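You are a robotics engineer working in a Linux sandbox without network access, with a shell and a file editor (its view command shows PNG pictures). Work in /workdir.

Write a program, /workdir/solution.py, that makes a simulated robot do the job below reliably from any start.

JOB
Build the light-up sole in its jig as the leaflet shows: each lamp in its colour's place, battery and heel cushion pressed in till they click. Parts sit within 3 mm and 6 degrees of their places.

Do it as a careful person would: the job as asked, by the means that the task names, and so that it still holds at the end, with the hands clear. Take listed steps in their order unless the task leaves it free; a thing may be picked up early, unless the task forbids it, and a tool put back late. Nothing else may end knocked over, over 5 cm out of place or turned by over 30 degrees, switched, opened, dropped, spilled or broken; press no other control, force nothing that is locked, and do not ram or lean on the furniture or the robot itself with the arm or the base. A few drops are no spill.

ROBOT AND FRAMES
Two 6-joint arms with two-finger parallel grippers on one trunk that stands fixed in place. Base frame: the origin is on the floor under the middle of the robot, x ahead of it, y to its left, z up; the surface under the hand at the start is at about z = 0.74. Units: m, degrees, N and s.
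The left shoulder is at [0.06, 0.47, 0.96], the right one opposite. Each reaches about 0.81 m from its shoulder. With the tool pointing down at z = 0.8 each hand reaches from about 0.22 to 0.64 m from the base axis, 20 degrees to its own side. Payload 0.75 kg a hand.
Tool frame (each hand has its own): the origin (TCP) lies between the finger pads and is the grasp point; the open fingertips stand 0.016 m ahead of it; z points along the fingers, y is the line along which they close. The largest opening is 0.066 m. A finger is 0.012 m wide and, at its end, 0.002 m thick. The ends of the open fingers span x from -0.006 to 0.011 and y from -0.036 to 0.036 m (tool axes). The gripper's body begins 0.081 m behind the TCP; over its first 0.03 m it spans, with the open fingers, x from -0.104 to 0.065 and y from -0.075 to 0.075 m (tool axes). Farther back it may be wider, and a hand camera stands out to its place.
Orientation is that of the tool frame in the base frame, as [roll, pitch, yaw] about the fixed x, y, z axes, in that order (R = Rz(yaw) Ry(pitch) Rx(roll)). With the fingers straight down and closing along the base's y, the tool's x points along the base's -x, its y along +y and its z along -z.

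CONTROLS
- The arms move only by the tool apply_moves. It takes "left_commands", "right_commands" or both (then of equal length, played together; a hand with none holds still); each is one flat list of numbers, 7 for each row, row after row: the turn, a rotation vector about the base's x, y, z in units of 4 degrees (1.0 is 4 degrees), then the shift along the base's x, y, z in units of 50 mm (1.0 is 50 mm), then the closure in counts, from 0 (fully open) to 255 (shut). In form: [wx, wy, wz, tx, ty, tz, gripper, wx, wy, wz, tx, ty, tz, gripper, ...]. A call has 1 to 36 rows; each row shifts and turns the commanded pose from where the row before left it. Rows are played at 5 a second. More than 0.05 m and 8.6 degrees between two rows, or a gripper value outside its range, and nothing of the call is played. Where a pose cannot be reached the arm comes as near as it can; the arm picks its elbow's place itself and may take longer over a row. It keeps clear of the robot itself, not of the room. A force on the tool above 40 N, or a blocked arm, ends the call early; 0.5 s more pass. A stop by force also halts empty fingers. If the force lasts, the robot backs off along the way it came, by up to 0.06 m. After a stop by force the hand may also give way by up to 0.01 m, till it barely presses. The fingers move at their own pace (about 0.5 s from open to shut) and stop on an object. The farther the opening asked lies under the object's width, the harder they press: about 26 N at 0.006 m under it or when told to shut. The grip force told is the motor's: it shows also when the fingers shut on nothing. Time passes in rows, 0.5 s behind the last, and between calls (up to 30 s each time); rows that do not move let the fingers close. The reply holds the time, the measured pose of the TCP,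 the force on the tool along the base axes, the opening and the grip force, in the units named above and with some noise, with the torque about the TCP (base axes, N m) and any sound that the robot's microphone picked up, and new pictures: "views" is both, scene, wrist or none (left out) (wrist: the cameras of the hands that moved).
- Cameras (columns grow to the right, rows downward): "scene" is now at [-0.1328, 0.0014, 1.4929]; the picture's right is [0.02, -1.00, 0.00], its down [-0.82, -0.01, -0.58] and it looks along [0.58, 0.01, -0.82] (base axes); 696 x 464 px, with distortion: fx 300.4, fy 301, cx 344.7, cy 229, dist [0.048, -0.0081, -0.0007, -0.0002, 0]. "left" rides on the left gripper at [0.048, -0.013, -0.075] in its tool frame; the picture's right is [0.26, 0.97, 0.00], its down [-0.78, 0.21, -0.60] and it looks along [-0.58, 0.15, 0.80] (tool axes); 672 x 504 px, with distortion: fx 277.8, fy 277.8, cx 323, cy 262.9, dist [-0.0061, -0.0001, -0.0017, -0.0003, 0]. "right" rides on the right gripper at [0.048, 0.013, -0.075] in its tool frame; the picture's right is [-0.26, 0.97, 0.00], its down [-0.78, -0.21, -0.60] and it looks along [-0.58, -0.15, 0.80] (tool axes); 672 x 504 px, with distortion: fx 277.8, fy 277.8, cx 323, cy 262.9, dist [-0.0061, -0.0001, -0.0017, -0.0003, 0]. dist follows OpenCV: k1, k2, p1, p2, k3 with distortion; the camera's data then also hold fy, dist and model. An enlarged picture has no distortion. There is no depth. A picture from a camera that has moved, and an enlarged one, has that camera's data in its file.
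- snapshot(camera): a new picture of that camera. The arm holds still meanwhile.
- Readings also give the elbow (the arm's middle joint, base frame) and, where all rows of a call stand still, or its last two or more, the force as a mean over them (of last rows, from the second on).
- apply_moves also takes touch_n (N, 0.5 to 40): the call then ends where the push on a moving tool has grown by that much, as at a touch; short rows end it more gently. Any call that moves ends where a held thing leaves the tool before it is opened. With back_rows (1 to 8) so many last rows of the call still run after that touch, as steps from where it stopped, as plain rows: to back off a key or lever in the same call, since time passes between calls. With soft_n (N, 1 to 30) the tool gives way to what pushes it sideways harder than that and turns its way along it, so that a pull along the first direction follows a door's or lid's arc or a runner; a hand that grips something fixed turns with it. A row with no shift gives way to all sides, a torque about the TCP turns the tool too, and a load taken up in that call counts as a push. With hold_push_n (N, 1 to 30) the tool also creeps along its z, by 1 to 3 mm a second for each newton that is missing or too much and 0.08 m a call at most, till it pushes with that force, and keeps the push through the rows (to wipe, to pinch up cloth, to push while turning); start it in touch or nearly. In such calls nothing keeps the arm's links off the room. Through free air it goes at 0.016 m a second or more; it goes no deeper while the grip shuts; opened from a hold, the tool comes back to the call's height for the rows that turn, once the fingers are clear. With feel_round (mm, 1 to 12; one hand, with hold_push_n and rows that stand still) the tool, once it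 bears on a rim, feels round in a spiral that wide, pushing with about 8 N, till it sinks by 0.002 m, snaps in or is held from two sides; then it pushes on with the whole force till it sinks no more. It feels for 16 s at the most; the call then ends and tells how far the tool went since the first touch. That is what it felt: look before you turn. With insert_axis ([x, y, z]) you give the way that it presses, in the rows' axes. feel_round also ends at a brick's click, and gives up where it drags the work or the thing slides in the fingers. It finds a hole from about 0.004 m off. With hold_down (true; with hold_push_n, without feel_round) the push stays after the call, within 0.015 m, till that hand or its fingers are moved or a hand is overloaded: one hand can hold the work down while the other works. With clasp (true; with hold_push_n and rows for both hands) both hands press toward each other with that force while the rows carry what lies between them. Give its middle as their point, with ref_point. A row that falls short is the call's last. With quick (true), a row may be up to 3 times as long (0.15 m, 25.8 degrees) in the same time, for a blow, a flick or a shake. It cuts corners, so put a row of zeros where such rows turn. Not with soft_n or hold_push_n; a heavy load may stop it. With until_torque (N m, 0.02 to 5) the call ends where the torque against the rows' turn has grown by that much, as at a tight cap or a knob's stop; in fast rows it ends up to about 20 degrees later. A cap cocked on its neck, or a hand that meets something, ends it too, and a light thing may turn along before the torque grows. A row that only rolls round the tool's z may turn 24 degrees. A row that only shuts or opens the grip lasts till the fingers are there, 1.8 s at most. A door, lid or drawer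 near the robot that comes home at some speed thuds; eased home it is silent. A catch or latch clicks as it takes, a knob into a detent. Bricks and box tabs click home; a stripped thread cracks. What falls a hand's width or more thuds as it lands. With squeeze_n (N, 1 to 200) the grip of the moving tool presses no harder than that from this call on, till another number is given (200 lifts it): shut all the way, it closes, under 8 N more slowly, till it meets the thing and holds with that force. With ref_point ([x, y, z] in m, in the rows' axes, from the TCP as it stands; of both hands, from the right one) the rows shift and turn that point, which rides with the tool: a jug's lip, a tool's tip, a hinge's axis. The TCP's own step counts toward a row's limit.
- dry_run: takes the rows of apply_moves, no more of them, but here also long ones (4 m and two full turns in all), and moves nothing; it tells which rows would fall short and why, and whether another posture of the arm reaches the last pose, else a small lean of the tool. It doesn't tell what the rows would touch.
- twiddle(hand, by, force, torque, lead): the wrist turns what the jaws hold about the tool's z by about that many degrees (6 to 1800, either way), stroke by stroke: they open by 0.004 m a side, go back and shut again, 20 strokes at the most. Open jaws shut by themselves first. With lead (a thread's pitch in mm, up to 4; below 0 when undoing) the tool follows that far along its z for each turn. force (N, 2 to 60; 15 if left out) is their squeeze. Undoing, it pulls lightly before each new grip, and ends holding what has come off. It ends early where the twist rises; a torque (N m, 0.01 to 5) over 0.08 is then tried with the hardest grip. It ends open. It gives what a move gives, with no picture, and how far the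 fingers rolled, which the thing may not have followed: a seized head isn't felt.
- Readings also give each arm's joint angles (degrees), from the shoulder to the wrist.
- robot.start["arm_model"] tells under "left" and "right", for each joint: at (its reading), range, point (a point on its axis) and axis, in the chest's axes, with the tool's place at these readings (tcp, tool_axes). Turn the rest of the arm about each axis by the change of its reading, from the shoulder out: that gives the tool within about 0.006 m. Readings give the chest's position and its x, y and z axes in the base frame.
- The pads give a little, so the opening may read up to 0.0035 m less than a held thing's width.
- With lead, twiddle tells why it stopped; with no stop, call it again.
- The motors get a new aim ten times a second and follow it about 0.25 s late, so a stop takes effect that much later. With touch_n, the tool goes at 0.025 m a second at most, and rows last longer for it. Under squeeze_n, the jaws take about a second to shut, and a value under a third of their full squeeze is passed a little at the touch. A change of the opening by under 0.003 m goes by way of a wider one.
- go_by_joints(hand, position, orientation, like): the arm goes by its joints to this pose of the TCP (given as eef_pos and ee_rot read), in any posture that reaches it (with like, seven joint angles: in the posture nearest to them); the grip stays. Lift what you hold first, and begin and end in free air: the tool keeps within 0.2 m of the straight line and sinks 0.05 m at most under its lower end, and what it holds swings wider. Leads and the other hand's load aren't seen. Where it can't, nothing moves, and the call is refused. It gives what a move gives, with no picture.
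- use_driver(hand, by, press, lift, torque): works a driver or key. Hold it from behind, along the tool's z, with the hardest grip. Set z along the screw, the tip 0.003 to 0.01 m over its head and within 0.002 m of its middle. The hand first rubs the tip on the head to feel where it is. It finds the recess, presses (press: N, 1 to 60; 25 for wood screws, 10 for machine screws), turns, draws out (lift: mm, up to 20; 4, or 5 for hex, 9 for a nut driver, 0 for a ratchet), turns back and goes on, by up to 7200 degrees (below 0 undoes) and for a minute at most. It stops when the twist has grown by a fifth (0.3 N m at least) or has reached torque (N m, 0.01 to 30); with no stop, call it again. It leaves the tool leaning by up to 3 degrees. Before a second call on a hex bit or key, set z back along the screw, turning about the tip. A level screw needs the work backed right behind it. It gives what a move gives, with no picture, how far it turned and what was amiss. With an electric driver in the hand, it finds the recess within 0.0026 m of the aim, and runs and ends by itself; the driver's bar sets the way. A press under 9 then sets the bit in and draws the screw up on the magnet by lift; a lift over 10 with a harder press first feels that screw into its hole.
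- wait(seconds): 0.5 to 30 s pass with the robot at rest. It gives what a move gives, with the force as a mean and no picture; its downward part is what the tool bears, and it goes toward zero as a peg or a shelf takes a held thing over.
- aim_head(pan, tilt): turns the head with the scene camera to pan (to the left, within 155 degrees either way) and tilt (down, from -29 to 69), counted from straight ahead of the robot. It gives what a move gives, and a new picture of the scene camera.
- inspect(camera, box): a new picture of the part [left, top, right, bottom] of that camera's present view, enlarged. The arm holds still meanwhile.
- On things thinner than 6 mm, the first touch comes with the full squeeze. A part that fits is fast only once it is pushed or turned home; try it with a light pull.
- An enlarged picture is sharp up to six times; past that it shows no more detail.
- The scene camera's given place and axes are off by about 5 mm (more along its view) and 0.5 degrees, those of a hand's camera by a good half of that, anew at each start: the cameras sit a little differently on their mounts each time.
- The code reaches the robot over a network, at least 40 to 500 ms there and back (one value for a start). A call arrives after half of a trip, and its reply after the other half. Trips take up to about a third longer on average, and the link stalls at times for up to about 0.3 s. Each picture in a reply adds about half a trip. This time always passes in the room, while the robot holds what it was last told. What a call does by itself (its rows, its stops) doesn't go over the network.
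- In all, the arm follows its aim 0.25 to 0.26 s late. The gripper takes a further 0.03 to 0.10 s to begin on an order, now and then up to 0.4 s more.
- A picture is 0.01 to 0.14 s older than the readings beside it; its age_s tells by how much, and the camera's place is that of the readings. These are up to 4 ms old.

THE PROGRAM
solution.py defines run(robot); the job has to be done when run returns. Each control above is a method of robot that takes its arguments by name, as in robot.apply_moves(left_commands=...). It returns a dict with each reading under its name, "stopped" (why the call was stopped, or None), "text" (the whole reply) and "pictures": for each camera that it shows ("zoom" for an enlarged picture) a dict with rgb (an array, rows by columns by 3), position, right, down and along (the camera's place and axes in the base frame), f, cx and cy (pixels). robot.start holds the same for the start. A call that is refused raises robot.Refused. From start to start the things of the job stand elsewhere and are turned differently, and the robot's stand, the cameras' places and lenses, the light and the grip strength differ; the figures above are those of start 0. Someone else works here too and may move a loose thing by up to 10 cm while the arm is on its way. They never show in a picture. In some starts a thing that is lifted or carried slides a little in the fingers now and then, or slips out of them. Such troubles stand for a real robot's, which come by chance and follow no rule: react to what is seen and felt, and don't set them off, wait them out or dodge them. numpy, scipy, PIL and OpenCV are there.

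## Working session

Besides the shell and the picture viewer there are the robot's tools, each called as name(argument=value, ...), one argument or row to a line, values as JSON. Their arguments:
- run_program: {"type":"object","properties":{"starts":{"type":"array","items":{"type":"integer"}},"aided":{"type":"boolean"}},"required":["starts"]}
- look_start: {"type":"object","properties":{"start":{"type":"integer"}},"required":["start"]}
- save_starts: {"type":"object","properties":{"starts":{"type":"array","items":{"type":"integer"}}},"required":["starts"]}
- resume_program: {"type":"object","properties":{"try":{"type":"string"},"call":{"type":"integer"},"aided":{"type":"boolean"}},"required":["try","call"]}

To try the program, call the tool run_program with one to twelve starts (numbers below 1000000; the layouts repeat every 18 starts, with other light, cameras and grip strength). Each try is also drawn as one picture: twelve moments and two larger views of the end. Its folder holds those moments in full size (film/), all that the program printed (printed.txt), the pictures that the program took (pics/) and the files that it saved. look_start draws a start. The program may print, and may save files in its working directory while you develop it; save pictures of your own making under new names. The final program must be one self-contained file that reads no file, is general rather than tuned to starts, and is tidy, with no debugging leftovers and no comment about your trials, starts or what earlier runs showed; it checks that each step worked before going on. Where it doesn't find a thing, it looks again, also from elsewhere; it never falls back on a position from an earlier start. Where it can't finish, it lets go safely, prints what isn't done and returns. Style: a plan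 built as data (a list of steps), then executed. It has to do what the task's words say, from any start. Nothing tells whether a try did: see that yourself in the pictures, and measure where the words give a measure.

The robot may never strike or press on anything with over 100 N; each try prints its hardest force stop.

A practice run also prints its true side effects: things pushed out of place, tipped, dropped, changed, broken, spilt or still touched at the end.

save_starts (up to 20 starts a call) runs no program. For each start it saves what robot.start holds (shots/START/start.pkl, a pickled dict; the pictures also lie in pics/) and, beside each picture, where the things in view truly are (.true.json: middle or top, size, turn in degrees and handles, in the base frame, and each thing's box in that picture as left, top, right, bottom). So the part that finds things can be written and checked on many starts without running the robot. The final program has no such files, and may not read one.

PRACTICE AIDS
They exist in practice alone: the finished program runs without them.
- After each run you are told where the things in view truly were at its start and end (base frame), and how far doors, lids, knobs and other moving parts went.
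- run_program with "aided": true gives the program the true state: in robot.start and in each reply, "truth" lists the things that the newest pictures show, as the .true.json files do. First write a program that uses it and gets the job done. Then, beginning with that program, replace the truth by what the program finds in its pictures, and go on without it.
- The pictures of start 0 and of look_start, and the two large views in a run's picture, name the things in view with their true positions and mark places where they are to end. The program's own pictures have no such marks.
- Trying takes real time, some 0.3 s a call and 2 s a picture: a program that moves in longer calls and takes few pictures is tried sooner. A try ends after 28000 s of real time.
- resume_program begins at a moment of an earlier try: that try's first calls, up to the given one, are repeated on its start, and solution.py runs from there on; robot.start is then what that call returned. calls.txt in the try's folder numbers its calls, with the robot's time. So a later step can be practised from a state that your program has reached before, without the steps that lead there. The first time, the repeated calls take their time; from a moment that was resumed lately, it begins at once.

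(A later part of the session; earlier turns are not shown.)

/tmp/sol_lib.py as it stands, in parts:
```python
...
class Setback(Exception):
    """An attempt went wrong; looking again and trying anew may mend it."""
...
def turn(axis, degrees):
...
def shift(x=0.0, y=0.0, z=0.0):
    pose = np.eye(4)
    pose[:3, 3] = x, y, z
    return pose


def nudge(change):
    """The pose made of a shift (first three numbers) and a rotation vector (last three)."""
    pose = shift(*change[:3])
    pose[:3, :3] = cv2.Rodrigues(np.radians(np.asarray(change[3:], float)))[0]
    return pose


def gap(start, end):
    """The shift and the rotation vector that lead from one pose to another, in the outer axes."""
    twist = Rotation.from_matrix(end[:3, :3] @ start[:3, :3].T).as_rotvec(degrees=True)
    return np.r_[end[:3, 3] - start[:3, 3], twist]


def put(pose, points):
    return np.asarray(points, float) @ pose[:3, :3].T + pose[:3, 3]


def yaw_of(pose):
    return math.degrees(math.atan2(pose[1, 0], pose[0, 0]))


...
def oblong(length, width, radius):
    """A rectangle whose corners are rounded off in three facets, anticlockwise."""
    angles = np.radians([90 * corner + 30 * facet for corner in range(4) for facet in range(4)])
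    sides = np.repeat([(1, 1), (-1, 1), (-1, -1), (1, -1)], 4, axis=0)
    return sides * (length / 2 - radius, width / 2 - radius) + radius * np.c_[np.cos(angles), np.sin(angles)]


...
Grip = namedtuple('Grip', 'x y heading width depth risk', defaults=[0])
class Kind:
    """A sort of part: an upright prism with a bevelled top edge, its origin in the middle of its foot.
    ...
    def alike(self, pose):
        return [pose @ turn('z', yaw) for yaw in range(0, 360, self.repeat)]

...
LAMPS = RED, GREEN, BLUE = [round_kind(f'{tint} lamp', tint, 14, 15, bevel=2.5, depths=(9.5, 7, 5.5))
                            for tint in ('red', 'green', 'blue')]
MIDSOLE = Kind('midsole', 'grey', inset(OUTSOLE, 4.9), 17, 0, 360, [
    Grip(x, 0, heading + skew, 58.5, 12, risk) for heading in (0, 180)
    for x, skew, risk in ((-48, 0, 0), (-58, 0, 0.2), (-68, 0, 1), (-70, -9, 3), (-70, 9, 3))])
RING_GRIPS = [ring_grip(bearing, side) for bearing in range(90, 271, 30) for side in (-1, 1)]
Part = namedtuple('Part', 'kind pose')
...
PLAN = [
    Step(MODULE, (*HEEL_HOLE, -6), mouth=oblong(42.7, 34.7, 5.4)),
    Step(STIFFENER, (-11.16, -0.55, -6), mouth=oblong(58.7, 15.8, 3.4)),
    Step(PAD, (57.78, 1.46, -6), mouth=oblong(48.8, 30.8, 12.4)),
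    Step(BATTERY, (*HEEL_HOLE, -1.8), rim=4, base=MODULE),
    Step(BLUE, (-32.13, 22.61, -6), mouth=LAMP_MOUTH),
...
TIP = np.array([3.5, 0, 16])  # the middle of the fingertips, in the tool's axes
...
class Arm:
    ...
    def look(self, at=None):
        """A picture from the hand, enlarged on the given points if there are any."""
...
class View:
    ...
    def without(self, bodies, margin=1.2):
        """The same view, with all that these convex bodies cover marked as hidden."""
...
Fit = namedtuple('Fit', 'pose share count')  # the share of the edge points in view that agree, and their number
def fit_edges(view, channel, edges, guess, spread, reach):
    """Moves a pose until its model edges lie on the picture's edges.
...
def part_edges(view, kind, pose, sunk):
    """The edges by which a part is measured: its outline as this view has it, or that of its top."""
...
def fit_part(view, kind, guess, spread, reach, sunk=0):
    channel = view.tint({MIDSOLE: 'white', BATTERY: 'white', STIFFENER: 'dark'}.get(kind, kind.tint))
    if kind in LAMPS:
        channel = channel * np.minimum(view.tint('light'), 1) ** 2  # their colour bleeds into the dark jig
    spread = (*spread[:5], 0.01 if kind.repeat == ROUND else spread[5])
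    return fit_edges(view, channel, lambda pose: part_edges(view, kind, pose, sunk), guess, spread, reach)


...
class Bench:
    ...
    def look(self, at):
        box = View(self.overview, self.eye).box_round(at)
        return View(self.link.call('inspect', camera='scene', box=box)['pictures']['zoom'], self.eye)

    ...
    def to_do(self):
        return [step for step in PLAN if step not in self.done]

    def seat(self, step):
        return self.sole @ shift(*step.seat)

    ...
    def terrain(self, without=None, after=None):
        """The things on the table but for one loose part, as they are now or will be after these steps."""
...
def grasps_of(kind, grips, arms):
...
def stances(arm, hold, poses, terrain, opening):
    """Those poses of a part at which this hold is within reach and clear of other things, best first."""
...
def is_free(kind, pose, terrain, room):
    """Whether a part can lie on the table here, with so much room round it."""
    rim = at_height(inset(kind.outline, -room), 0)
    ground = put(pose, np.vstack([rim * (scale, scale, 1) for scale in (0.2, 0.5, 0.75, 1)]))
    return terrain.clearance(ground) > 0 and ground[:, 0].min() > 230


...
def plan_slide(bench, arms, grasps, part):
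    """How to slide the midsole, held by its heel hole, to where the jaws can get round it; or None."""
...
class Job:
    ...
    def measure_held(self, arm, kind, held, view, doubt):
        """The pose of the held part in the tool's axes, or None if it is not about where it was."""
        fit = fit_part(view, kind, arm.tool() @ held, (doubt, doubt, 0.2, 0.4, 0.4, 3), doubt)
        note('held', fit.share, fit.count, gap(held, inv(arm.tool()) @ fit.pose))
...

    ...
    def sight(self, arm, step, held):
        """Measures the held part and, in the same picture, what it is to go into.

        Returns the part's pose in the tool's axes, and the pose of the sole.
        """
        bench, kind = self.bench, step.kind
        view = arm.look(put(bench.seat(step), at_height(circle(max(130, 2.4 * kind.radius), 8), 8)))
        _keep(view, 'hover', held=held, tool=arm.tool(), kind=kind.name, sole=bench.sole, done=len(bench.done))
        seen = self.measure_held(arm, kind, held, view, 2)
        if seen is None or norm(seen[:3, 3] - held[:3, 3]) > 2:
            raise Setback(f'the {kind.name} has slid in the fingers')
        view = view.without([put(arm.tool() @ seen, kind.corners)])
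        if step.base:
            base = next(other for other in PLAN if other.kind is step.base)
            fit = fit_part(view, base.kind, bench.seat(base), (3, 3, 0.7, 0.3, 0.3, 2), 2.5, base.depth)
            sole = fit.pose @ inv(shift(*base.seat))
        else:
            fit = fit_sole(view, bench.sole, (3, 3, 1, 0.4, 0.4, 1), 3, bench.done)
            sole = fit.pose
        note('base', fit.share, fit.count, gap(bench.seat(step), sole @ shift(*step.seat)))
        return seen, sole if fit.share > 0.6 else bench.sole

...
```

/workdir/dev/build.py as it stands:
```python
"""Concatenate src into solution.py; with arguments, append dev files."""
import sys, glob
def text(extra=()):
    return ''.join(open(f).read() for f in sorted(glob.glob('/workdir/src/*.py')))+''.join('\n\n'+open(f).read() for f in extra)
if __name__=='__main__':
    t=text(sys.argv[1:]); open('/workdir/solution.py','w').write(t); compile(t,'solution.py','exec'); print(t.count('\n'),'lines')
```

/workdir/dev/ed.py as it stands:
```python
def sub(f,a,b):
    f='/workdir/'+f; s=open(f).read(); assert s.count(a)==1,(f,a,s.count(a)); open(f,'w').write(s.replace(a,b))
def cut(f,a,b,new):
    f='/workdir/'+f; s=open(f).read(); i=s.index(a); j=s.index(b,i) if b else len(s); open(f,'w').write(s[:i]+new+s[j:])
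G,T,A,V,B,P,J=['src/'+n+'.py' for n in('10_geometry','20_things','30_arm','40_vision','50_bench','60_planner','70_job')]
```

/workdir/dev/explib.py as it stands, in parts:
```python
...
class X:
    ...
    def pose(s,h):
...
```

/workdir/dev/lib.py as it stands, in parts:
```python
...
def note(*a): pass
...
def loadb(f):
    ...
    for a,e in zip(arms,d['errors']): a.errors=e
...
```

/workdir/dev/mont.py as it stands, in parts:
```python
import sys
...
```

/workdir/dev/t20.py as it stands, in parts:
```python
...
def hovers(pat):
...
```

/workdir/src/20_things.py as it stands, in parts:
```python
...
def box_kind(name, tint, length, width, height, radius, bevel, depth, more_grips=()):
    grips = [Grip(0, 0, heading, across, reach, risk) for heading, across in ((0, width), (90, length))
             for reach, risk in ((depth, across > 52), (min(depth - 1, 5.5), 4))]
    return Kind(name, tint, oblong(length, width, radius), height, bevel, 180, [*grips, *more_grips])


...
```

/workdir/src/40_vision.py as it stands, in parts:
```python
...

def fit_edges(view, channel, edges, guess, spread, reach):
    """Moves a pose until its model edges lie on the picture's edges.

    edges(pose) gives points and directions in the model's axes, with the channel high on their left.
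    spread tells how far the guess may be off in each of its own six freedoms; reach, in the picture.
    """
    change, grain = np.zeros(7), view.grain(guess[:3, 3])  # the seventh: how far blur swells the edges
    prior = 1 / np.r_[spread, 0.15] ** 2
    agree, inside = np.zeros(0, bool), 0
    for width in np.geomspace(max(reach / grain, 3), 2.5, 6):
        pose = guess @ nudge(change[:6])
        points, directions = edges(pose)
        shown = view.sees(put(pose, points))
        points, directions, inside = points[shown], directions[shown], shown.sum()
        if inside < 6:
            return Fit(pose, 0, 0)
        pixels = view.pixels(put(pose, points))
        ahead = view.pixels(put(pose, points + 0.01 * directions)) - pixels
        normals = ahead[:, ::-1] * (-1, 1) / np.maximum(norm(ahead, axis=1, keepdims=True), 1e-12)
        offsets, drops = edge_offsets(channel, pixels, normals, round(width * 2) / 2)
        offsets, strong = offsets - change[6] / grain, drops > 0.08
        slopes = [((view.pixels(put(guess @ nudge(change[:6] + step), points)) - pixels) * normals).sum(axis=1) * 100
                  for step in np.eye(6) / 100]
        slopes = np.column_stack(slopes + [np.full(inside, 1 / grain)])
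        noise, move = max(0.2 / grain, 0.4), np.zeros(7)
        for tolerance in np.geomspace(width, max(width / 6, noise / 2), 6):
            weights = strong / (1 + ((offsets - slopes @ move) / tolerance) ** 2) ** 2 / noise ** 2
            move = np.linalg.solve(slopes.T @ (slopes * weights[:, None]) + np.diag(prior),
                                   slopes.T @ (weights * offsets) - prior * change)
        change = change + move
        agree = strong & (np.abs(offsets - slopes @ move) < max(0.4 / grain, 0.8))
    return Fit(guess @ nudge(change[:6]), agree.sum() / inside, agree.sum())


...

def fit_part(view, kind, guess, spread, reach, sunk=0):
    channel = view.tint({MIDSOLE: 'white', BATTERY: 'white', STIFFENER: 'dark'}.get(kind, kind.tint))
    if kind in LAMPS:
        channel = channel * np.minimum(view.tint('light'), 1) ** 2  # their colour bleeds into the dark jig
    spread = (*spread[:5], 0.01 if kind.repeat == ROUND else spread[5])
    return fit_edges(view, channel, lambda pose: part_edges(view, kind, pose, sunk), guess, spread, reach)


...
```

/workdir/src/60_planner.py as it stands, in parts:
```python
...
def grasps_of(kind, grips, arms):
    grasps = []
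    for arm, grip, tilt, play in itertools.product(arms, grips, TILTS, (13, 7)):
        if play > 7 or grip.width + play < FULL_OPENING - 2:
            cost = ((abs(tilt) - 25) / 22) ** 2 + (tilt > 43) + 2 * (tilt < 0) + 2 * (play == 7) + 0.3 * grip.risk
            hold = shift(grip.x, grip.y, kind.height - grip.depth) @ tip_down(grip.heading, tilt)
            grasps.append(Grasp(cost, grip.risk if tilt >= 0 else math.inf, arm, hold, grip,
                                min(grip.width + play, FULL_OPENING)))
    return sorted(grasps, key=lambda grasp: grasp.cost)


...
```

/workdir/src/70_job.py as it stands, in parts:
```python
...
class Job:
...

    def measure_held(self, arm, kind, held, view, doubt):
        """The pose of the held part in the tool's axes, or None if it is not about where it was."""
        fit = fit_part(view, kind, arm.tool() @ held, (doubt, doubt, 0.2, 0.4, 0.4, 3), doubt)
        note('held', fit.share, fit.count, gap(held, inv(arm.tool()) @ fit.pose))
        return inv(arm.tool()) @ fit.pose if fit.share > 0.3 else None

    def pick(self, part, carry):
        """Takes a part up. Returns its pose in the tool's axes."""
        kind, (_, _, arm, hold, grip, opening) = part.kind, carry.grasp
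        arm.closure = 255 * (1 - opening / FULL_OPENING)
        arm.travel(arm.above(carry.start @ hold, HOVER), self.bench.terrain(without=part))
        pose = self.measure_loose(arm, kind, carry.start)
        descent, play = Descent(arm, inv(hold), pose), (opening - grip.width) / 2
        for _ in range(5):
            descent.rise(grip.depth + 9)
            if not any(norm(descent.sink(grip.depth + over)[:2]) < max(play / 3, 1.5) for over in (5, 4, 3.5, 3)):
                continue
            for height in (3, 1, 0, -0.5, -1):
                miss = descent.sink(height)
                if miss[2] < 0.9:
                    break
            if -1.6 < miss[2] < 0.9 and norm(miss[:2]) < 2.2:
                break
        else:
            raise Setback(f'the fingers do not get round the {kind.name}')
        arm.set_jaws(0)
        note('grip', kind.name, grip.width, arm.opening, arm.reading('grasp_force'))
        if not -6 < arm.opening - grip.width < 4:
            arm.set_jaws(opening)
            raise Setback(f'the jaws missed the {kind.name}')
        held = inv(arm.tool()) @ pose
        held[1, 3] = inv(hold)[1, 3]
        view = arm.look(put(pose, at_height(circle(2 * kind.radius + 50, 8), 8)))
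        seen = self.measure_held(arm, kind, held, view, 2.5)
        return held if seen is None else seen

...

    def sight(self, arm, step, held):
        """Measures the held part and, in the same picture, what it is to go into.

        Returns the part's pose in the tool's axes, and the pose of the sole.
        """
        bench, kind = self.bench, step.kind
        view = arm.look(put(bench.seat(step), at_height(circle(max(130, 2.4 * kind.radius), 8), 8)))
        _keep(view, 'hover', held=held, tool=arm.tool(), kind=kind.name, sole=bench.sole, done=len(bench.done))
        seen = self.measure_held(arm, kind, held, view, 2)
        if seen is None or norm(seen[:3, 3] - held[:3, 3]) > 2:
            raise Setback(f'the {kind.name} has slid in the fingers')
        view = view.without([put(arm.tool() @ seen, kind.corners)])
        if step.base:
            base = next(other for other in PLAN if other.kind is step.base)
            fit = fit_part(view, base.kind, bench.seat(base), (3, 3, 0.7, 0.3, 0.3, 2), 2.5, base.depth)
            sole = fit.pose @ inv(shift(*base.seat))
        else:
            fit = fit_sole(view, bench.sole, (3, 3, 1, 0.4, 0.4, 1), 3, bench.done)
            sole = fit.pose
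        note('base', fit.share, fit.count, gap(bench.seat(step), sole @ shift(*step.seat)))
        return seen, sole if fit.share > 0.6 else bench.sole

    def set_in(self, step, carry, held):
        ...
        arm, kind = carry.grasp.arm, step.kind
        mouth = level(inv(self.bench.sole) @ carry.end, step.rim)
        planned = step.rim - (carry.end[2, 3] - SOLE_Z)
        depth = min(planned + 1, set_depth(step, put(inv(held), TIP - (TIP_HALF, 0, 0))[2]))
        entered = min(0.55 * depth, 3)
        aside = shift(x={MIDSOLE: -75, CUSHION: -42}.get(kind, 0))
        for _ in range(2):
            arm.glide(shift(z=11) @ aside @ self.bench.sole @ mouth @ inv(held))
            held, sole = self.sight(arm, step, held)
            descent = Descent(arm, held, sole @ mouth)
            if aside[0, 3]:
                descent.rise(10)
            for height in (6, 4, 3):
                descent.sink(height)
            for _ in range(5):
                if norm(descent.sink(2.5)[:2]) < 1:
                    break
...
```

View /tmp/a.png

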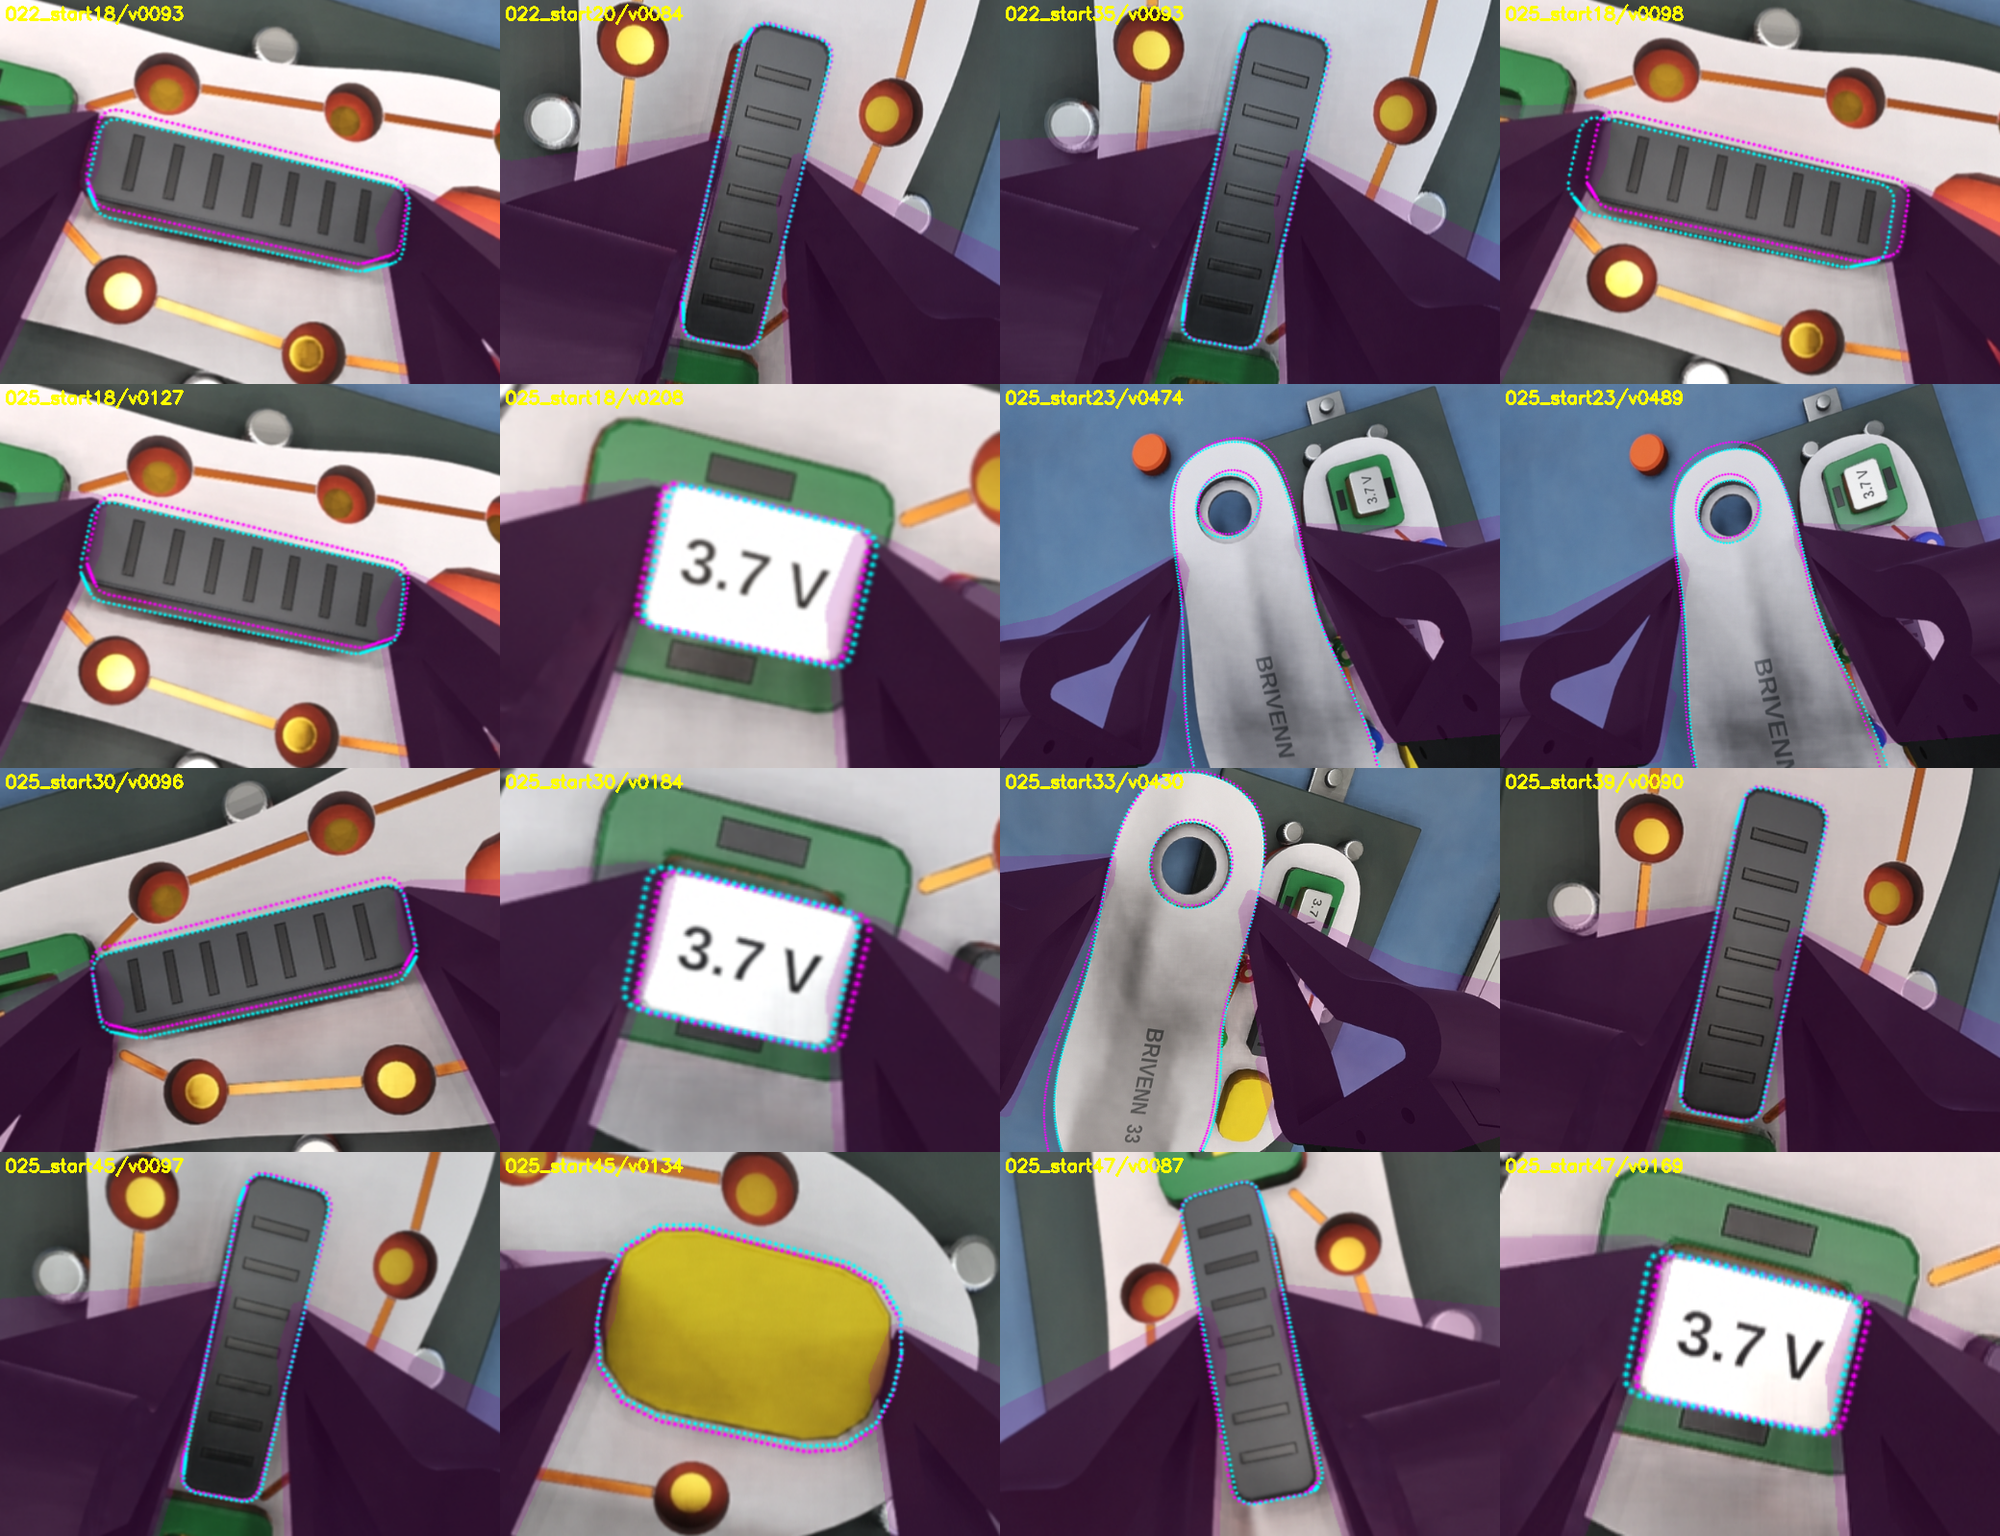

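```bash
cd /workdir/dev && python3 - <<'E'
from ed import *
# --- pivoted fits
sub(V,"""def fit_edges(view, channel, edges, guess, spread, reach):""","""def fit_edges(view, channel, edges, guess, spread, reach, pivot=np.eye(4)):""")
sub(V,"""    spread tells how far the guess may be off in each of its own six freedoms; reach, in the picture.
    \"\"\"
""","""    spread tells how far the guess may be off in each of the six freedoms of a pivot that is fixed to
    the model; reach, how far in the picture.
    \"\"\"
    def moved(by):
        return guess @ pivot @ nudge(by[:6]) @ inv(pivot)

""")
sub(V,"        pose = guess @ nudge(change[:6])\n","        pose = moved(change)\n")
sub(V,"put(guess @ nudge(change[:6] + step), points)","put(moved(change[:6] + step), points)")
sub(V,"Fit(guess @ nudge(change[:6]), agree","Fit(moved(change), agree")
sub(V,"def fit_part(view, kind, guess, spread, reach, sunk=0):","def fit_part(view, kind, guess, spread, reach, sunk=0, pivot=np.eye(4)):")
sub(V,"part_edges(view, kind, pose, sunk), guess, spread, reach)","part_edges(view, kind, pose, sunk), guess, spread, reach, pivot)")
cut(J,"    def measure_held","    def pick",'''    def measure_held(self, grasp, kind, held, view):
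        """The pose of the held part in the tool's axes, or None if it is not about where it was."""
        grip, tool = grasp.grip, grasp.arm.tool()
        pivot = shift(grip.x, grip.y, kind.height - grip.depth + 3) @ turn('z', grip.heading)
        spread = (3, 0.4, 0.3, 0.3, 2, 3) if kind is MIDSOLE else (2.5, 0.15, 0.2, 0.3, 0.4, 3)
        fit = fit_part(view, kind, tool @ held, spread, 3 if kind is MIDSOLE else 2.2, pivot=pivot)
        note('held', fit.share, fit.count, gap(np.eye(4), inv(tool @ held @ pivot) @ fit.pose @ pivot))
        return inv(tool) @ fit.pose if fit.share > (0.75 if kind is MIDSOLE else 0.3) else None

''')
sub(J,"seen = self.measure_held(arm, kind, held, view, 2.5)","seen = self.measure_held(carry.grasp, kind, held, view)")
sub(J,"    def sight(self, arm, step, held):","    def sight(self, grasp, step, held):")
sub(J,"        bench, kind = self.bench, step.kind\n        view = arm.look(put(bench.seat(step)","        bench, arm, kind = self.bench, grasp.arm, step.kind\n        view = arm.look(put(bench.seat(step)")
sub(J,"seen = self.measure_held(arm, kind, held, view, 2)","seen = self.measure_held(grasp, kind, held, view)")
sub(J,"self.sight(arm, step, held)","self.sight(carry.grasp, step, held)")
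sub(J,"done=len(bench.done))\n        seen","done=len(bench.done), grip=tuple(grasp.grip))\n        seen")
# --- makeshift grips
sub(T,"""    return Kind(name, tint, oblong(length, width, radius), height, bevel, 180, [*grips, *more_grips])""",
"""    for skew in (-18, 0, 18):  # makeshifts, by the near end, for fetching it from afar
        grips += [Grip(radius + 4 - length / 2, 0, skew, width + abs(skew) / 7, 5.5, math.inf),
                  Grip(0, min(radius + 4 - width / 2, 0), 90 + skew, length + abs(skew) / 7, 5.5, math.inf)]
    return Kind(name, tint, oblong(length, width, radius), height, bevel, 180, [*grips, *more_grips])""")
sub(P,"+ 0.3 * grip.risk\n","+ 0.3 * min(grip.risk, 20)\n")
E
cat > t22.py <<'E'
from t20 import *
for name,v,d,kind in hovers('02[25]*'):
    p=d['tool']@d['held']; hold=inv(d['held']); tip=put(hold,TIP); y=hold[:3,1]
    pivot=shift(*tip+(0,0,3))@turn('z',math.degrees(math.atan2(y[1],y[0]))-90)
    spread = (3, 0.4, 0.3, 0.3, 2, 3) if kind is MIDSOLE else (2.5, 0.15, 0.2, 0.3, 0.4, 3)
    fit=fit_part(v,kind,p,spread,3 if kind is MIDSOLE else 2.2,pivot=pivot); g=gap(np.eye(4),inv(p@pivot)@fit.pose@pivot)
    if norm(g[:3])>0.5 or kind is MIDSOLE or fit.share<0.36: print(name,kind.name,round(fit.share,2),g,round(norm(put(fit.pose,kind.corners)-put(p,kind.corners),axis=1).max(),1))
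E
python3 t22.py
```

```text
022_start18/v0093 stiffener 0.77 [ 1.54  0.04  0.03  0.05 -0.18  0.17] 1.7
022_start20/v0398 midsole 1.0 [ 0.01  0.   -0.06  0.02 -0.07 -0.01] 0.3
022_start22/v0442 midsole 1.0 [-0.06  0.01 -0.03  0.09  0.5   0.06] 1.4
022_start26/v0417 midsole 0.99 [-0.03  0.01 -0.08  0.03 -0.04 -0.  ] 0.2
022_start32/v0434 midsole 0.99 [-0.03  0.04 -0.12  0.03 -0.11 -0.02] 0.4
022_start34/v0447 midsole 1.0 [-0.09 -0.02  0.16 -0.22  0.6   0.16] 1.9
022_start35/v0430 midsole 1.0 [-0.03  0.   -0.02 -0.04 -0.09  0.  ] 0.3
025_start18/v0098 stiffener 0.84 [ 1.73  0.    0.12  0.04 -0.49  0.03] 1.9
025_start18/v0127 stiffener 0.76 [ 1.53 -0.03  0.02 -0.04 -0.15  0.29] 1.7
025_start18/v0469 midsole 1.0 [-0.16  0.01  0.   -0.05  0.16  0.21] 0.8
025_start23/v0474 midsole 0.94 [ 4.27 -0.32 -0.13 -0.01  5.68  2.27] 16.6
025_start23/v0489 midsole 0.94 [ 2.55  0.77 -0.54 -0.06 -1.48  1.01] 5.6
025_start24/v0449 midsole 1.0 [ 0.02 -0.01 -0.13 -0.02 -0.13 -0.02] 0.5
025_start25/v0063 flasher module 1.0 [-0.3  -0.18 -0.4  -0.05  0.27  0.36] 0.7
025_start28/v0471 midsole 0.95 [ 0.12  0.01  0.01  0.12 -0.07  0.03] 0.3
025_start30/v0096 stiffener 0.82 [ 1.37 -0.    0.01  0.04 -0.07 -0.  ] 1.4
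025_start30/v0217 blue lamp 1.0 [ 0.59  0.15 -0.03 -0.05  0.03  0.  ] 0.6
025_start30/v0422 midsole 0.98 [-0.06  0.    0.24 -0.26  0.61  0.18] 2.0
025_start31/v0457 midsole 0.99 [-0.05 -0.01  0.04 -0.07  0.2   0.04] 0.6
025_start33/v0085 stiffener 0.88 [ 0.38 -0.37  0.09  0.12 -0.38  0.09] 0.6
025_start33/v0430 midsole 0.88 [ 1.07 -0.17  0.15  0.02  2.12  1.91] 8.0
025_start33/v0459 midsole 1.0 [ 0.11  0.04 -0.31  0.22 -0.41 -0.04] 1.5
025_start37/v0497 midsole 1.0 [-0.03  0.03 -0.21  0.22 -0.32 -0.07] 1.2
025_start39/v0439 midsole 1.0 [-0.1   0.01 -0.    0.05  0.11  0.12] 0.4
025_start45/v0134 forefoot pad 0.85 [-0.81 -0.02 -0.26 -0.   -0.08  0.35] 1.0
025_start45/v0467 midsole 1.0 [-0.11 -0.03  0.41 -0.19  0.6   0.28] 2.2
025_start47/v0427 midsole 0.99 [-0.06  0.02 -0.11  0.2  -0.19 -0.06] 0.7
```

```bash
cd /workdir/dev && cat > t23.py <<'E'
"""How many randomly moved parts can still be taken?"""
from lib import *
import re
rng=np.random.default_rng(0); seen=set(); res={}
for d in sorted(glob.glob('/workdir/runs/02[25]*'),reverse=True):
    n=int(d.split('start')[1])
    if n%18 in seen: continue
    fs=sorted(glob.glob(d+'/b*.pkl'))
    if len(fs)<22: continue
    seen.add(n%18); got=set()
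    for f in fs:
        b,arms=loadb(f.split('runs/')[1])
        if not b.to_do() or b.to_do()[0] in got: continue
        step=b.to_do()[0]; got.add(step); kind=step.kind
        if kind in LAMPS and PLAN.index(step) not in (4,9): continue
        parts=[p for p in b.loose if p.kind is kind]
        if not parts: continue
        part=parts[0]; terrain=b.terrain(without=part); gs=grasps_of(kind,kind.grips,arms)
        for k in range(12):
            a=rng.uniform(0,360); pose=shift(*put(turn('z',a),(rng.uniform(40,100),0,0)))@part.pose@turn('z',rng.uniform(-15,15))
            if not is_free(kind,pose,terrain,5): continue
            r=min(norm((pose[:3,3]-x.shoulder)[:2]) for x in arms)
            g=next((g for g in sorted(gs,key=lambda g:g.grip.risk==math.inf) if stances(g.arm,g.hold,kind.alike(pose),terrain,g.opening)),None)
            how='none' if g is None else 'makeshift' if g.grip.risk==math.inf else 'plain'
            if how=='none' and kind is MIDSOLE and plan_slide(b,arms,gs,Part(kind,pose)): how='slide'
            res.setdefault(kind.name,Counter())[how]+=1
            if how=='none': print(n%18,kind.name,pose[:2,3].round(),round(yaw_of(pose)),'r',round(r))
for k,c in res.items(): print(k,dict(c))
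E
time python3 t23.py
```

```text
11 blue lamp [685.  -9.] -9 r 776
11 blue lamp [682. -26.] -13 r 764
11 midsole [ 708. -362.] 125 r 657
11 midsole [ 669. -408.] 102 r 613
11 midsole [ 700. -293.] 124 r 663
11 midsole [ 722. -272.] 104 r 691
11 midsole [ 685. -378.] 128 r 631
11 midsole [ 700. -224.] 122 r 686
11 midsole [ 692. -367.] 108 r 640
9 blue lamp [650.   4.] -9 r 752
9 blue lamp [664.   6.] 10 r 761
9 midsole [ 715. -263.] 75 r 687
9 midsole [ 739. -284.] 99 r 704
9 midsole [ 670. -215.] 87 r 661
9 midsole [ 677. -225.] 83 r 663
1 heel cushion [793. 374.] -4 r 739
1 heel cushion [793. 254.] 2 r 765
1 heel cushion [825. 374.] -5 r 771
1 heel cushion [794. 291.] 3 r 755
1 heel cushion [835. 366.] 14 r 782
1 heel cushion [807. 323.] 10 r 761
6 midsole [ 739. -190.] 67 r 735
6 midsole [ 770. -277.] 66 r 736
6 midsole [ 773. -258.] 58 r 744
6 midsole [ 754. -229.] 64 r 735
5 midsole [ 736. -486.] 161 r 676
5 midsole [ 767. -391.] 169 r 711
5 midsole [ 743. -463.] 161 r 683
5 midsole [ 767. -366.] -173 r 715
0 midsole [ 699. -295.] -107 r 663
0 midsole [ 678. -288.] -91 r 644
0 midsole [ 657. -223.] -92 r 646
0 midsole [ 673. -220.] -95 r 662
17 flasher module [664.  19.] 162 r 754
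17 flasher module [673.  25.] 170 r 758
14 forefoot pad [702.  73.] 133 r 755
14 forefoot pad [705.  65.] 116 r 762
14 blue lamp [717. -38.] 2 r 786
14 blue lamp [648.  -0.] -14 r 752
14 blue lamp [649.  14.] 1 r 745
14 blue lamp [702. -18.] 2 r 785
14 blue lamp [691.  -6.] 5 r 783
14 midsole [ 833. -311.] -22 r 789
14 midsole [ 790. -211.] -23 r 775
8 midsole [ 669. -342.] 94 r 622
8 midsole [ 712. -252.] 110 r 688
8 midsole [ 734. -230.] 87 r 716
8 midsole [ 706. -216.] 93 r 694
8 midsole [ 699. -353.] 109 r 649
8 midsole [ 773. -289.] 95 r 736
8 midsole [ 751. -286.] 103 r 715
8 midsole [ 767. -278.] 93 r 733
4 forefoot pad [751. 227.] 179 r 732
flasher module {'plain': 111, 'none': 2, 'makeshift': 1}
stiffener {'plain': 142}
forefoot pad {'plain': 148, 'none': 3}
battery {'plain': 189}
blue lamp {'plain': 333, 'none': 9}
midsole {'none': 33, 'plain': 154}
heel cushion {'plain': 155, 'none': 6}
real	0m24.579s
user	0m23.471s
sys	0m1.067s
```

```bash
cd /workdir/dev && python3 - <<'E'
from ed import *
sub(J,"def measure_held(self, grasp, kind, held, view):","def measure_held(self, grasp, kind, held, view, tipping=0.4):")
sub(J,"""        spread = (3, 0.4, 0.3, 0.3, 2, 3) if kind is MIDSOLE else (2.5, 0.15, 0.2, 0.3, 0.4, 3)
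        fit = fit_part(view, kind, tool @ held, spread, 3 if kind is MIDSOLE else 2.2, pivot=pivot)
""","""        spread = (2.5, 0.5 if kind is MIDSOLE else 0.15, 0.2, 0.3, tipping, 3)
        fit = fit_part(view, kind, tool @ held, spread, 3 if kind is MIDSOLE else 2.2, pivot=pivot)
""")
sub(J,"""        seen = self.measure_held(grasp, kind, held, view)
        if seen is None or norm(seen[:3, 3] - held[:3, 3]) > 2:
            raise Setback(f'the {kind.name} has slid in the fingers')
""","""        for tipping in (2.5, 0.4):
            seen = self.measure_held(grasp, kind, held, view, tipping)
            if seen is None or norm(put(seen, kind.top) - put(held, kind.top), axis=1).max() > 2 + kind.radius / 70:
                raise Setback(f'the {kind.name} has slid in the fingers')
""")
E
cat > t22.py <<'E'
from t20 import *
for name,v,d,kind in hovers('02[25]*'):
    p=d['tool']@d['held']; hold=inv(d['held']); tip=put(hold,TIP); y=hold[:3,1]
    pivot=shift(*tip+(0,0,3))@turn('z',math.degrees(math.atan2(y[1],y[0]))-90); out=[]
    for tipping in (2.5,.4):
        spread = (2.5, 0.5 if kind is MIDSOLE else 0.15, 0.2, 0.3, tipping, 3)
        fit=fit_part(v,kind,p,spread,3 if kind is MIDSOLE else 2.2,pivot=pivot)
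        out+=[fit.share,norm(put(fit.pose,kind.top)-put(p,kind.top),axis=1).max()/(2+kind.radius/70)]
    if max(out[1::2])>0.45 or min(out[::2])<0.36: print(name,kind.name,np.array(out))
E
python3 t22.py; grep -H -E "no longer where|has been moved" ../runs/0*/notes.txt | cut -c9-120
```

```text
022_start18/v0093 stiffener [0.81 0.56 0.77 0.67]
022_start32/v0091 stiffener [0.79 0.5  0.78 0.31]
022_start34/v0447 midsole [1.   0.54 1.   0.51]
022_start35/v0093 stiffener [0.72 0.77 0.67 0.08]
025_start18/v0098 stiffener [0.88 0.62 0.84 0.72]
025_start18/v0127 stiffener [0.77 0.58 0.76 0.69]
025_start23/v0080 flasher module [0.92 1.09 0.78 0.1 ]
025_start23/v0474 midsole [0.94 4.79 0.95 4.68]
025_start23/v0489 midsole [0.94 1.57 0.94 1.56]
025_start24/v0108 stiffener [0.77 0.62 0.71 0.15]
025_start25/v0063 flasher module [0.99 0.75 1.   0.27]
025_start30/v0096 stiffener [0.87 0.63 0.82 0.56]
025_start30/v0422 midsole [0.98 0.57 0.98 0.54]
025_start33/v0085 stiffener [0.91 0.56 0.88 0.24]
025_start33/v0116 forefoot pad [1.   0.97 1.   0.2 ]
025_start33/v0430 midsole [0.88 2.31 0.88 2.27]
025_start33/v0500 heel cushion [1.   0.51 1.   0.11]
025_start33/v0513 heel cushion [1.   0.51 1.   0.05]
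025_start45/v0097 stiffener [0.62 0.68 0.62 0.24]
025_start45/v0134 forefoot pad [0.86 0.74 0.85 0.42]
025_start45/v0343 red lamp [0.29 0.64 0.78 0.03]
025_start45/v0467 midsole [1.   0.63 1.   0.59]
020_start12/notes.txt:[45] SETBACK the flasher module is no longer where it was
021_start22/notes.txt:[97] SETBACK the stiffener is no longer where it was
022_start22/notes.txt:[145] SETBACK the forefoot pad is no longer where it was
022_start24/notes.txt:[78] SETBACK the stiffener has been moved
025_start23/notes.txt:[171] SETBACK the forefoot pad is no longer where it was
025_start25/notes.txt:[82] SETBACK the stiffener is no longer where it was
025_start37/notes.txt:[49] SETBACK the flasher module is no longer where it was
025_start45/notes.txt:[49] SETBACK the flasher module is no longer where it was
```

```bash
cd /workdir/dev && python3 - <<'E'
from lib import *
b,arms=loadb('025_start47/'+sorted(glob.glob('/workdir/runs/025_start47/b*.pkl'))[1].split('/')[-1])
part=[p for p in b.loose if p.kind is MIDSOLE][0]; terrain=b.terrain(without=part); print(part.pose[:2,3],yaw_of(part.pose),b.leaflet[0][:2])
gs=grasps_of(MIDSOLE,MIDSOLE.grips,arms); rings=grasps_of(MIDSOLE,RING_GRIPS,arms)
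for x,y,yaw in ((708,-362,125),(669,-408,102),(700,-293,124),(722,-272,104),(685,-378,128),(700,-224,122),(692,-367,108)):
    pose=shift(x,y,740)@turn('z',yaw)
    print(x,y,yaw,'heel',put(pose,(-71,0,0))[:2],'plain',sum(bool(stances(g.arm,g.hold,[pose],terrain,g.opening)) for g in gs),'ring',sum(bool(stances(g.arm,g.hold,[pose],terrain,g.opening)) for g in rings), 'slide',plan_slide(b,arms,gs,Part(MIDSOLE,pose)) is not None)
E
grep -E "PLAN midsole|gather" ../runs/025_start47/notes.txt | cut -c1-200
```

```text
[ 659.92 -313.09] 112.88535769003317 [[ 704. -105.  740.]
 [ 701.  331.  740.]]
708 -362 125 heel [ 748.72 -420.16] plain 0 ring 24 slide False
669 -408 102 heel [ 683.76 -477.45] plain 0 ring 82 slide False
700 -293 124 heel [ 739.7  -351.86] plain 0 ring 34 slide False
722 -272 104 heel [ 739.18 -340.89] plain 0 ring 26 slide False
685 -378 128 heel [ 728.71 -433.95] plain 0 ring 38 slide False
700 -224 122 heel [ 737.62 -284.21] plain 0 ring 20 slide False
692 -367 108 heel [ 713.94 -434.53] plain 0 ring 54 slide False
[44] gather midsole [ 659.92 -313.09  740.  ] None
[370] PLAN midsole right False 0.08 21 tilt 25.0 8 34 [ 659.93 -313.07  740.  ] [  12.7    61.41   49.57  -24.83   55.39 -118.89] [ 16.31  38.98  96.04 -38.03  35.82 -98.01]
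[391] PLAN midsole right False 3.6 58.5 tilt 25.0 12 66.0 [ 541.29 -310.9   740.  ] [ 2.49 54.03 65.57 24.32 70.51 63.2 ] [ 57.52  56.76  59.94 -14.74  85.71 -28.77]
[412] PLAN midsole left True 0.83 58.5 tilt 38.0 12 66.0 [ 345.25 -141.03  740.  ] [ 56.49  53.39  72.64  42.62  27.71 116.59] [ 31.84  64.36  45.05  37.77  55.96 106.25]
```

```bash
cd /workdir/dev && python3 - <<'E'
from ed import *
sub(J,"def measure_held(self, grasp, kind, held, view, tipping=0.4):","def measure_held(self, grasp, kind, held, view):")
sub(J,"0.2, 0.3, tipping, 3)","0.2, 0.3, 0.4, 3)")
cut(J,"        for tipping in (2.5, 0.4):","        view = view.without([put(arm.tool() @ seen","""        seen = self.measure_held(grasp, kind, held, view)
        if seen is None or norm(put(seen, kind.top) - put(held, kind.top), axis=1).max() > 2 + kind.radius / 70:
            raise Setback(f'the {kind.name} has slid in the fingers')
""")
E
python3 - <<'E'
from lib import *
fs=sorted(glob.glob('/workdir/runs/025_start47/b*.pkl'))
f=[f for f in fs if int(f[-8:-4])==370][0]
b,arms=loadb(f.split('runs/')[1])
part=[p for p in b.loose if p.kind is MIDSOLE][0]; terrain=b.terrain(without=part); print([(p.kind.name,p.pose[:2,3]) for p in b.loose])
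gs=grasps_of(MIDSOLE,MIDSOLE.grips,arms); rings=grasps_of(MIDSOLE,RING_GRIPS,arms)
for x,y,yaw in ((708,-362,125),(669,-408,102),(700,-293,124),(722,-272,104),(685,-378,128),(700,-224,122),(692,-367,108)):
    pose=shift(x,y,740)@turn('z',yaw); out=[]
    for dist in (90,130,180,240):
      for bearing in (150,180,210):
        e=shift(*put(turn('z',bearing),(dist,0,0)))@pose
        c=min([g.cost+s.cost for g in gs for s in stances(g.arm,g.hold,[e],terrain,g.opening)],default=99)
        out.append(f"{c:.0f}{'' if is_free(MIDSOLE,e,terrain,4) else 'x'}")
    print(x,y,yaw,is_free(MIDSOLE,pose,terrain,4),*out)
E
```

```text
[('heel cushion', array([292.11,  82.15])), ('midsole', array([ 659.93, -313.07]))]
708 -362 125 True 1 0 0 0 0 0 0 0 0 0 0 0
669 -408 102 True 0 0 0 0 0 0 0 0 0 0 0 0
700 -293 124 True 2x 0 0 0x 0 0 0x 0 0 0x 0 0
722 -272 104 True 99x 99 99 8x 0 0 0x 0 0 0x 0 0
685 -378 128 True 0 0 0 0 0 0 0 0 0 0 0 0
700 -224 122 True 99x 3x 2 99x 0x 0 1x 0x 0 4x 0 0
692 -367 108 True 0 0 0 0 0 0 0 0 0 0 0 0
```

```bash
cd /workdir && awk -F'[][]' '$2>=446' runs/025_start47/notes.txt | cut -c1-200; awk -F'[][]' '$2>=439 && $2<=480' runs/025_start30/notes.txt | cut -c1-200 | head -24
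```

```text
[446] rise heel cushion 0.0 0.0 0.0 0.0
[446] PLAN heel cushion left True 0.89 30.2 tilt 25.0 6 43.2 [292.12  82.15 740.  ] [ 50.27  34.12 107.58  40.87  28.6   97.2 ] [ 35.17  61.64  42.92  18.83  59.16 130.01]
[448] loose heel cushion 1.0 95 [-0.    0.   -0.02  0.01 -0.    0.  ] [-0.94  0.06  0.  ]
[450]     sink 11 [ 0.66 -0.23 13.41 -0.25 -0.12 -0.05] [-0.16  0.17  0.46  0.14  0.15 -0.24]
[451]     sink 3 [ 0.68 -0.12  4.96 -0.25 -0.13  0.12] [-0.19  0.08  0.6   0.2   0.06 -0.2 ]
[452]     sink 1 [ 0.42  0.35  1.24 -0.11  0.    0.22] [-0.23  0.2   0.66  0.2   0.02 -0.09]
[453]     sink 0 [ 0.66  0.05  0.7  -0.17 -0.11  0.21] [-0.23  0.11  0.72  0.22 -0.11 -0.06]
[454] grip heel cushion 30.2 0.2 22.1
[455] SETBACK the jaws missed the heel cushion
[460] rise heel cushion 0.0 0.0 0.0 0.0
[460] newcomer heel cushion 0.35
[474] PLAN heel cushion left True 1.57 30.2 tilt 32.0 6 43.2 [243.25 106.71 740.  ] [ 47.79  32.68 114.86  55.42  36.92  62.63] [ 32.3   62.75  43.14  29.6   60.17 112.73]
[476] loose heel cushion 1.0 95 [0.01 0.01 0.13 0.   0.01 0.  ] [0.5  0.05 0.  ]
[478]     sink 11 [ 0.74  1.24 12.26 -0.19 -0.31  0.11] [-0.22  0.11  0.82  0.3  -0.2  -0.5 ]
[479]     sink 3 [-0.84  0.85  4.2  -0.28  0.05  0.09] [-0.29  0.07  1.01  0.64  0.06 -0.73]
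[480]     sink 1 [-0.37  0.42  0.94 -0.2   0.14  0.09] [-0.31  0.22  0.98  0.66  0.05 -0.73]
[481]     sink 0 [-0.2   0.34  0.11 -0.14  0.13  0.1 ] [-0.29  0.17  1.01  0.58  0.02 -0.59]
[482] grip heel cushion 30.2 28.3 28.0
[483] held 1.0 66 [-0.02  0.3  -0.03  0.01  0.03  0.01]
[487] held 1.0 65 [ 0.01  0.03 -0.03  0.02  0.05  0.01]
[487] base 0.96 110 [-1.02 -0.93  0.11 -0.01 -0.05  0.28]
[489]     sink 6 [ 1.52  2.12  5.79 -0.13 -0.39  0.6 ] [-0.23 -0.15  1.78  0.15 -1.15 -0.25]
[490]     sink 4 [-0.17  2.05  2.1   0.08  0.03  0.36] [-0.27  0.01  1.72  0.08 -0.84 -0.02]
[491]     sink 3 [-0.77  1.43  0.49  0.13  0.11  0.29] [-0.26 -0.04  2.01  0.11 -1.03  0.01]
[492]     sink 2.5 [-0.25  0.31  0.12  0.26 -0.08 -0.09] [-0.18  0.23  1.52 -0.14 -0.86 -0.01]
[493] HEARD snap
[493]     bear 1.5 [-0.37  0.48 -3.27  0.19 -0.29 -0.07] [-4.6  2.8  3.7]
[494] HEARD pop
[494]     bear 1.5 [-0.35  0.63 -3.53  0.31 -0.26 -0.28] [-1.5  1.7  5.7]
[494] SET heel cushion 4.0 [-0.35  0.63 -3.53  0.31 -0.26 -0.28]
[500] rise heel cushion 1.0 -1.85 -1.73 0.62
[500] DONE heel cushion
[439] rise heel cushion 0.0 0.0 0.0 0.0
[439] PLAN heel cushion left True 0.94 30.2 tilt 25.0 6 43.2 [369.53 194.78 740.  ] [ 28.85  29.56 116.68  50.85  30.45  79.64] [ 33.32  61.57  42.31  23.3   60.79 127.65]
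[441] loose heel cushion 1.0 95 [-0.01  0.01 -0.07  0.02 -0.    0.  ] [-0.83 -0.15  0.  ]
[443]     sink 11 [-0.08 -0.86 13.52 -0.02 -0.37 -0.04] [ 0.38  0.02  0.57 -0.18 -0.13  0.26]
[444]     sink 3 [-0.02  0.42  2.87  0.07 -0.29 -0.03] [ 0.26  0.25  0.72  0.08 -0.28 -0.19]
[445]     sink 1 [-0.26  0.57  0.95  0.1  -0.23 -0.08] [ 0.22  0.23  0.73 -0.01 -0.18 -0.18]
[446]     sink 0 [ 0.13  0.25 -0.11  0.06 -0.25  0.07] [ 0.14  0.25  0.73  0.12 -0.24 -0.22]
[447] grip heel cushion 30.2 28.5 25.5
[448] held 1.0 66 [ 0.54  0.04  0.26  0.02 -0.01  0.01]
[450] STOP stopped in row 19 (left hand): the held thing left the tool; the commanded pose is now the measured one []
[450] SETBACK the left arm was stopped in row 19 (left hand): the held thing left the tool; the commanded pose is now the measured one
[456] rise heel cushion 0.0 0.0 0.0 0.0
[456] PLAN heel cushion left False 4.08 30.2 tilt 18.0 6 43.2 [495.6   86.61 748.  ] [  45.04   53.38   62.56  -15.42   56.2  -113.28] [  51.12   48.6    74.04  -16.48   48.75 -114.67]
[459] stray heel cushion 1.0 111 [-0.92 -0.21  0.24 -0.51  0.67 -0.  ] [-0.78 -0.1   0.94]
[461]     sink 11 [ 1.24 -0.78 14.06 -0.3  -0.13  0.27] [0.11 0.33 0.11 0.13 0.25 0.11]
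[462]     sink 3 [ 0.74 -1.04  5.65 -0.39 -0.05 -0.2 ] [-0.16  0.19  0.28  0.32  0.09 -0.31]
[463]     sink 1 [-0.24 -1.07  2.45 -0.29  0.09 -0.13] [-0.08  0.24  0.26  0.38  0.23 -0.33]
[464]     sink 0 [ 0.11  0.92 -1.12 -0.19  0.16  0.18] [ 0.04  0.37  0.46  0.3   0.08 -0.1 ]
[465] grip heel cushion 30.2 28.8 25.1
[466] held 1.0 75 [-0.25  0.05 -0.08  0.08 -0.11  0.02]
[470]     sink 4 [ 0.85 -1.85  7.86 -0.28 -0.31  0.11] [ 0.22  0.21  0.18 -0.11  0.21  0.23]
[471]     bear 1.5 [ 0.97 -1.07  0.92 -0.34 -0.1   0.09] [ 3.3 -4.9 11.7]
[477] rise heel cushion 0.0 0.0 0.0 0.0
[477] PLAN heel cushion left True 1.36 30.2 tilt 18.0 6 43.2 [435.43  59.42 740.  ] [  47.95   45.32   80.79   -6.82   38.22 -152.85] [  41.29   62.41   38.77   -4.78   63.29 -154.  ]
```

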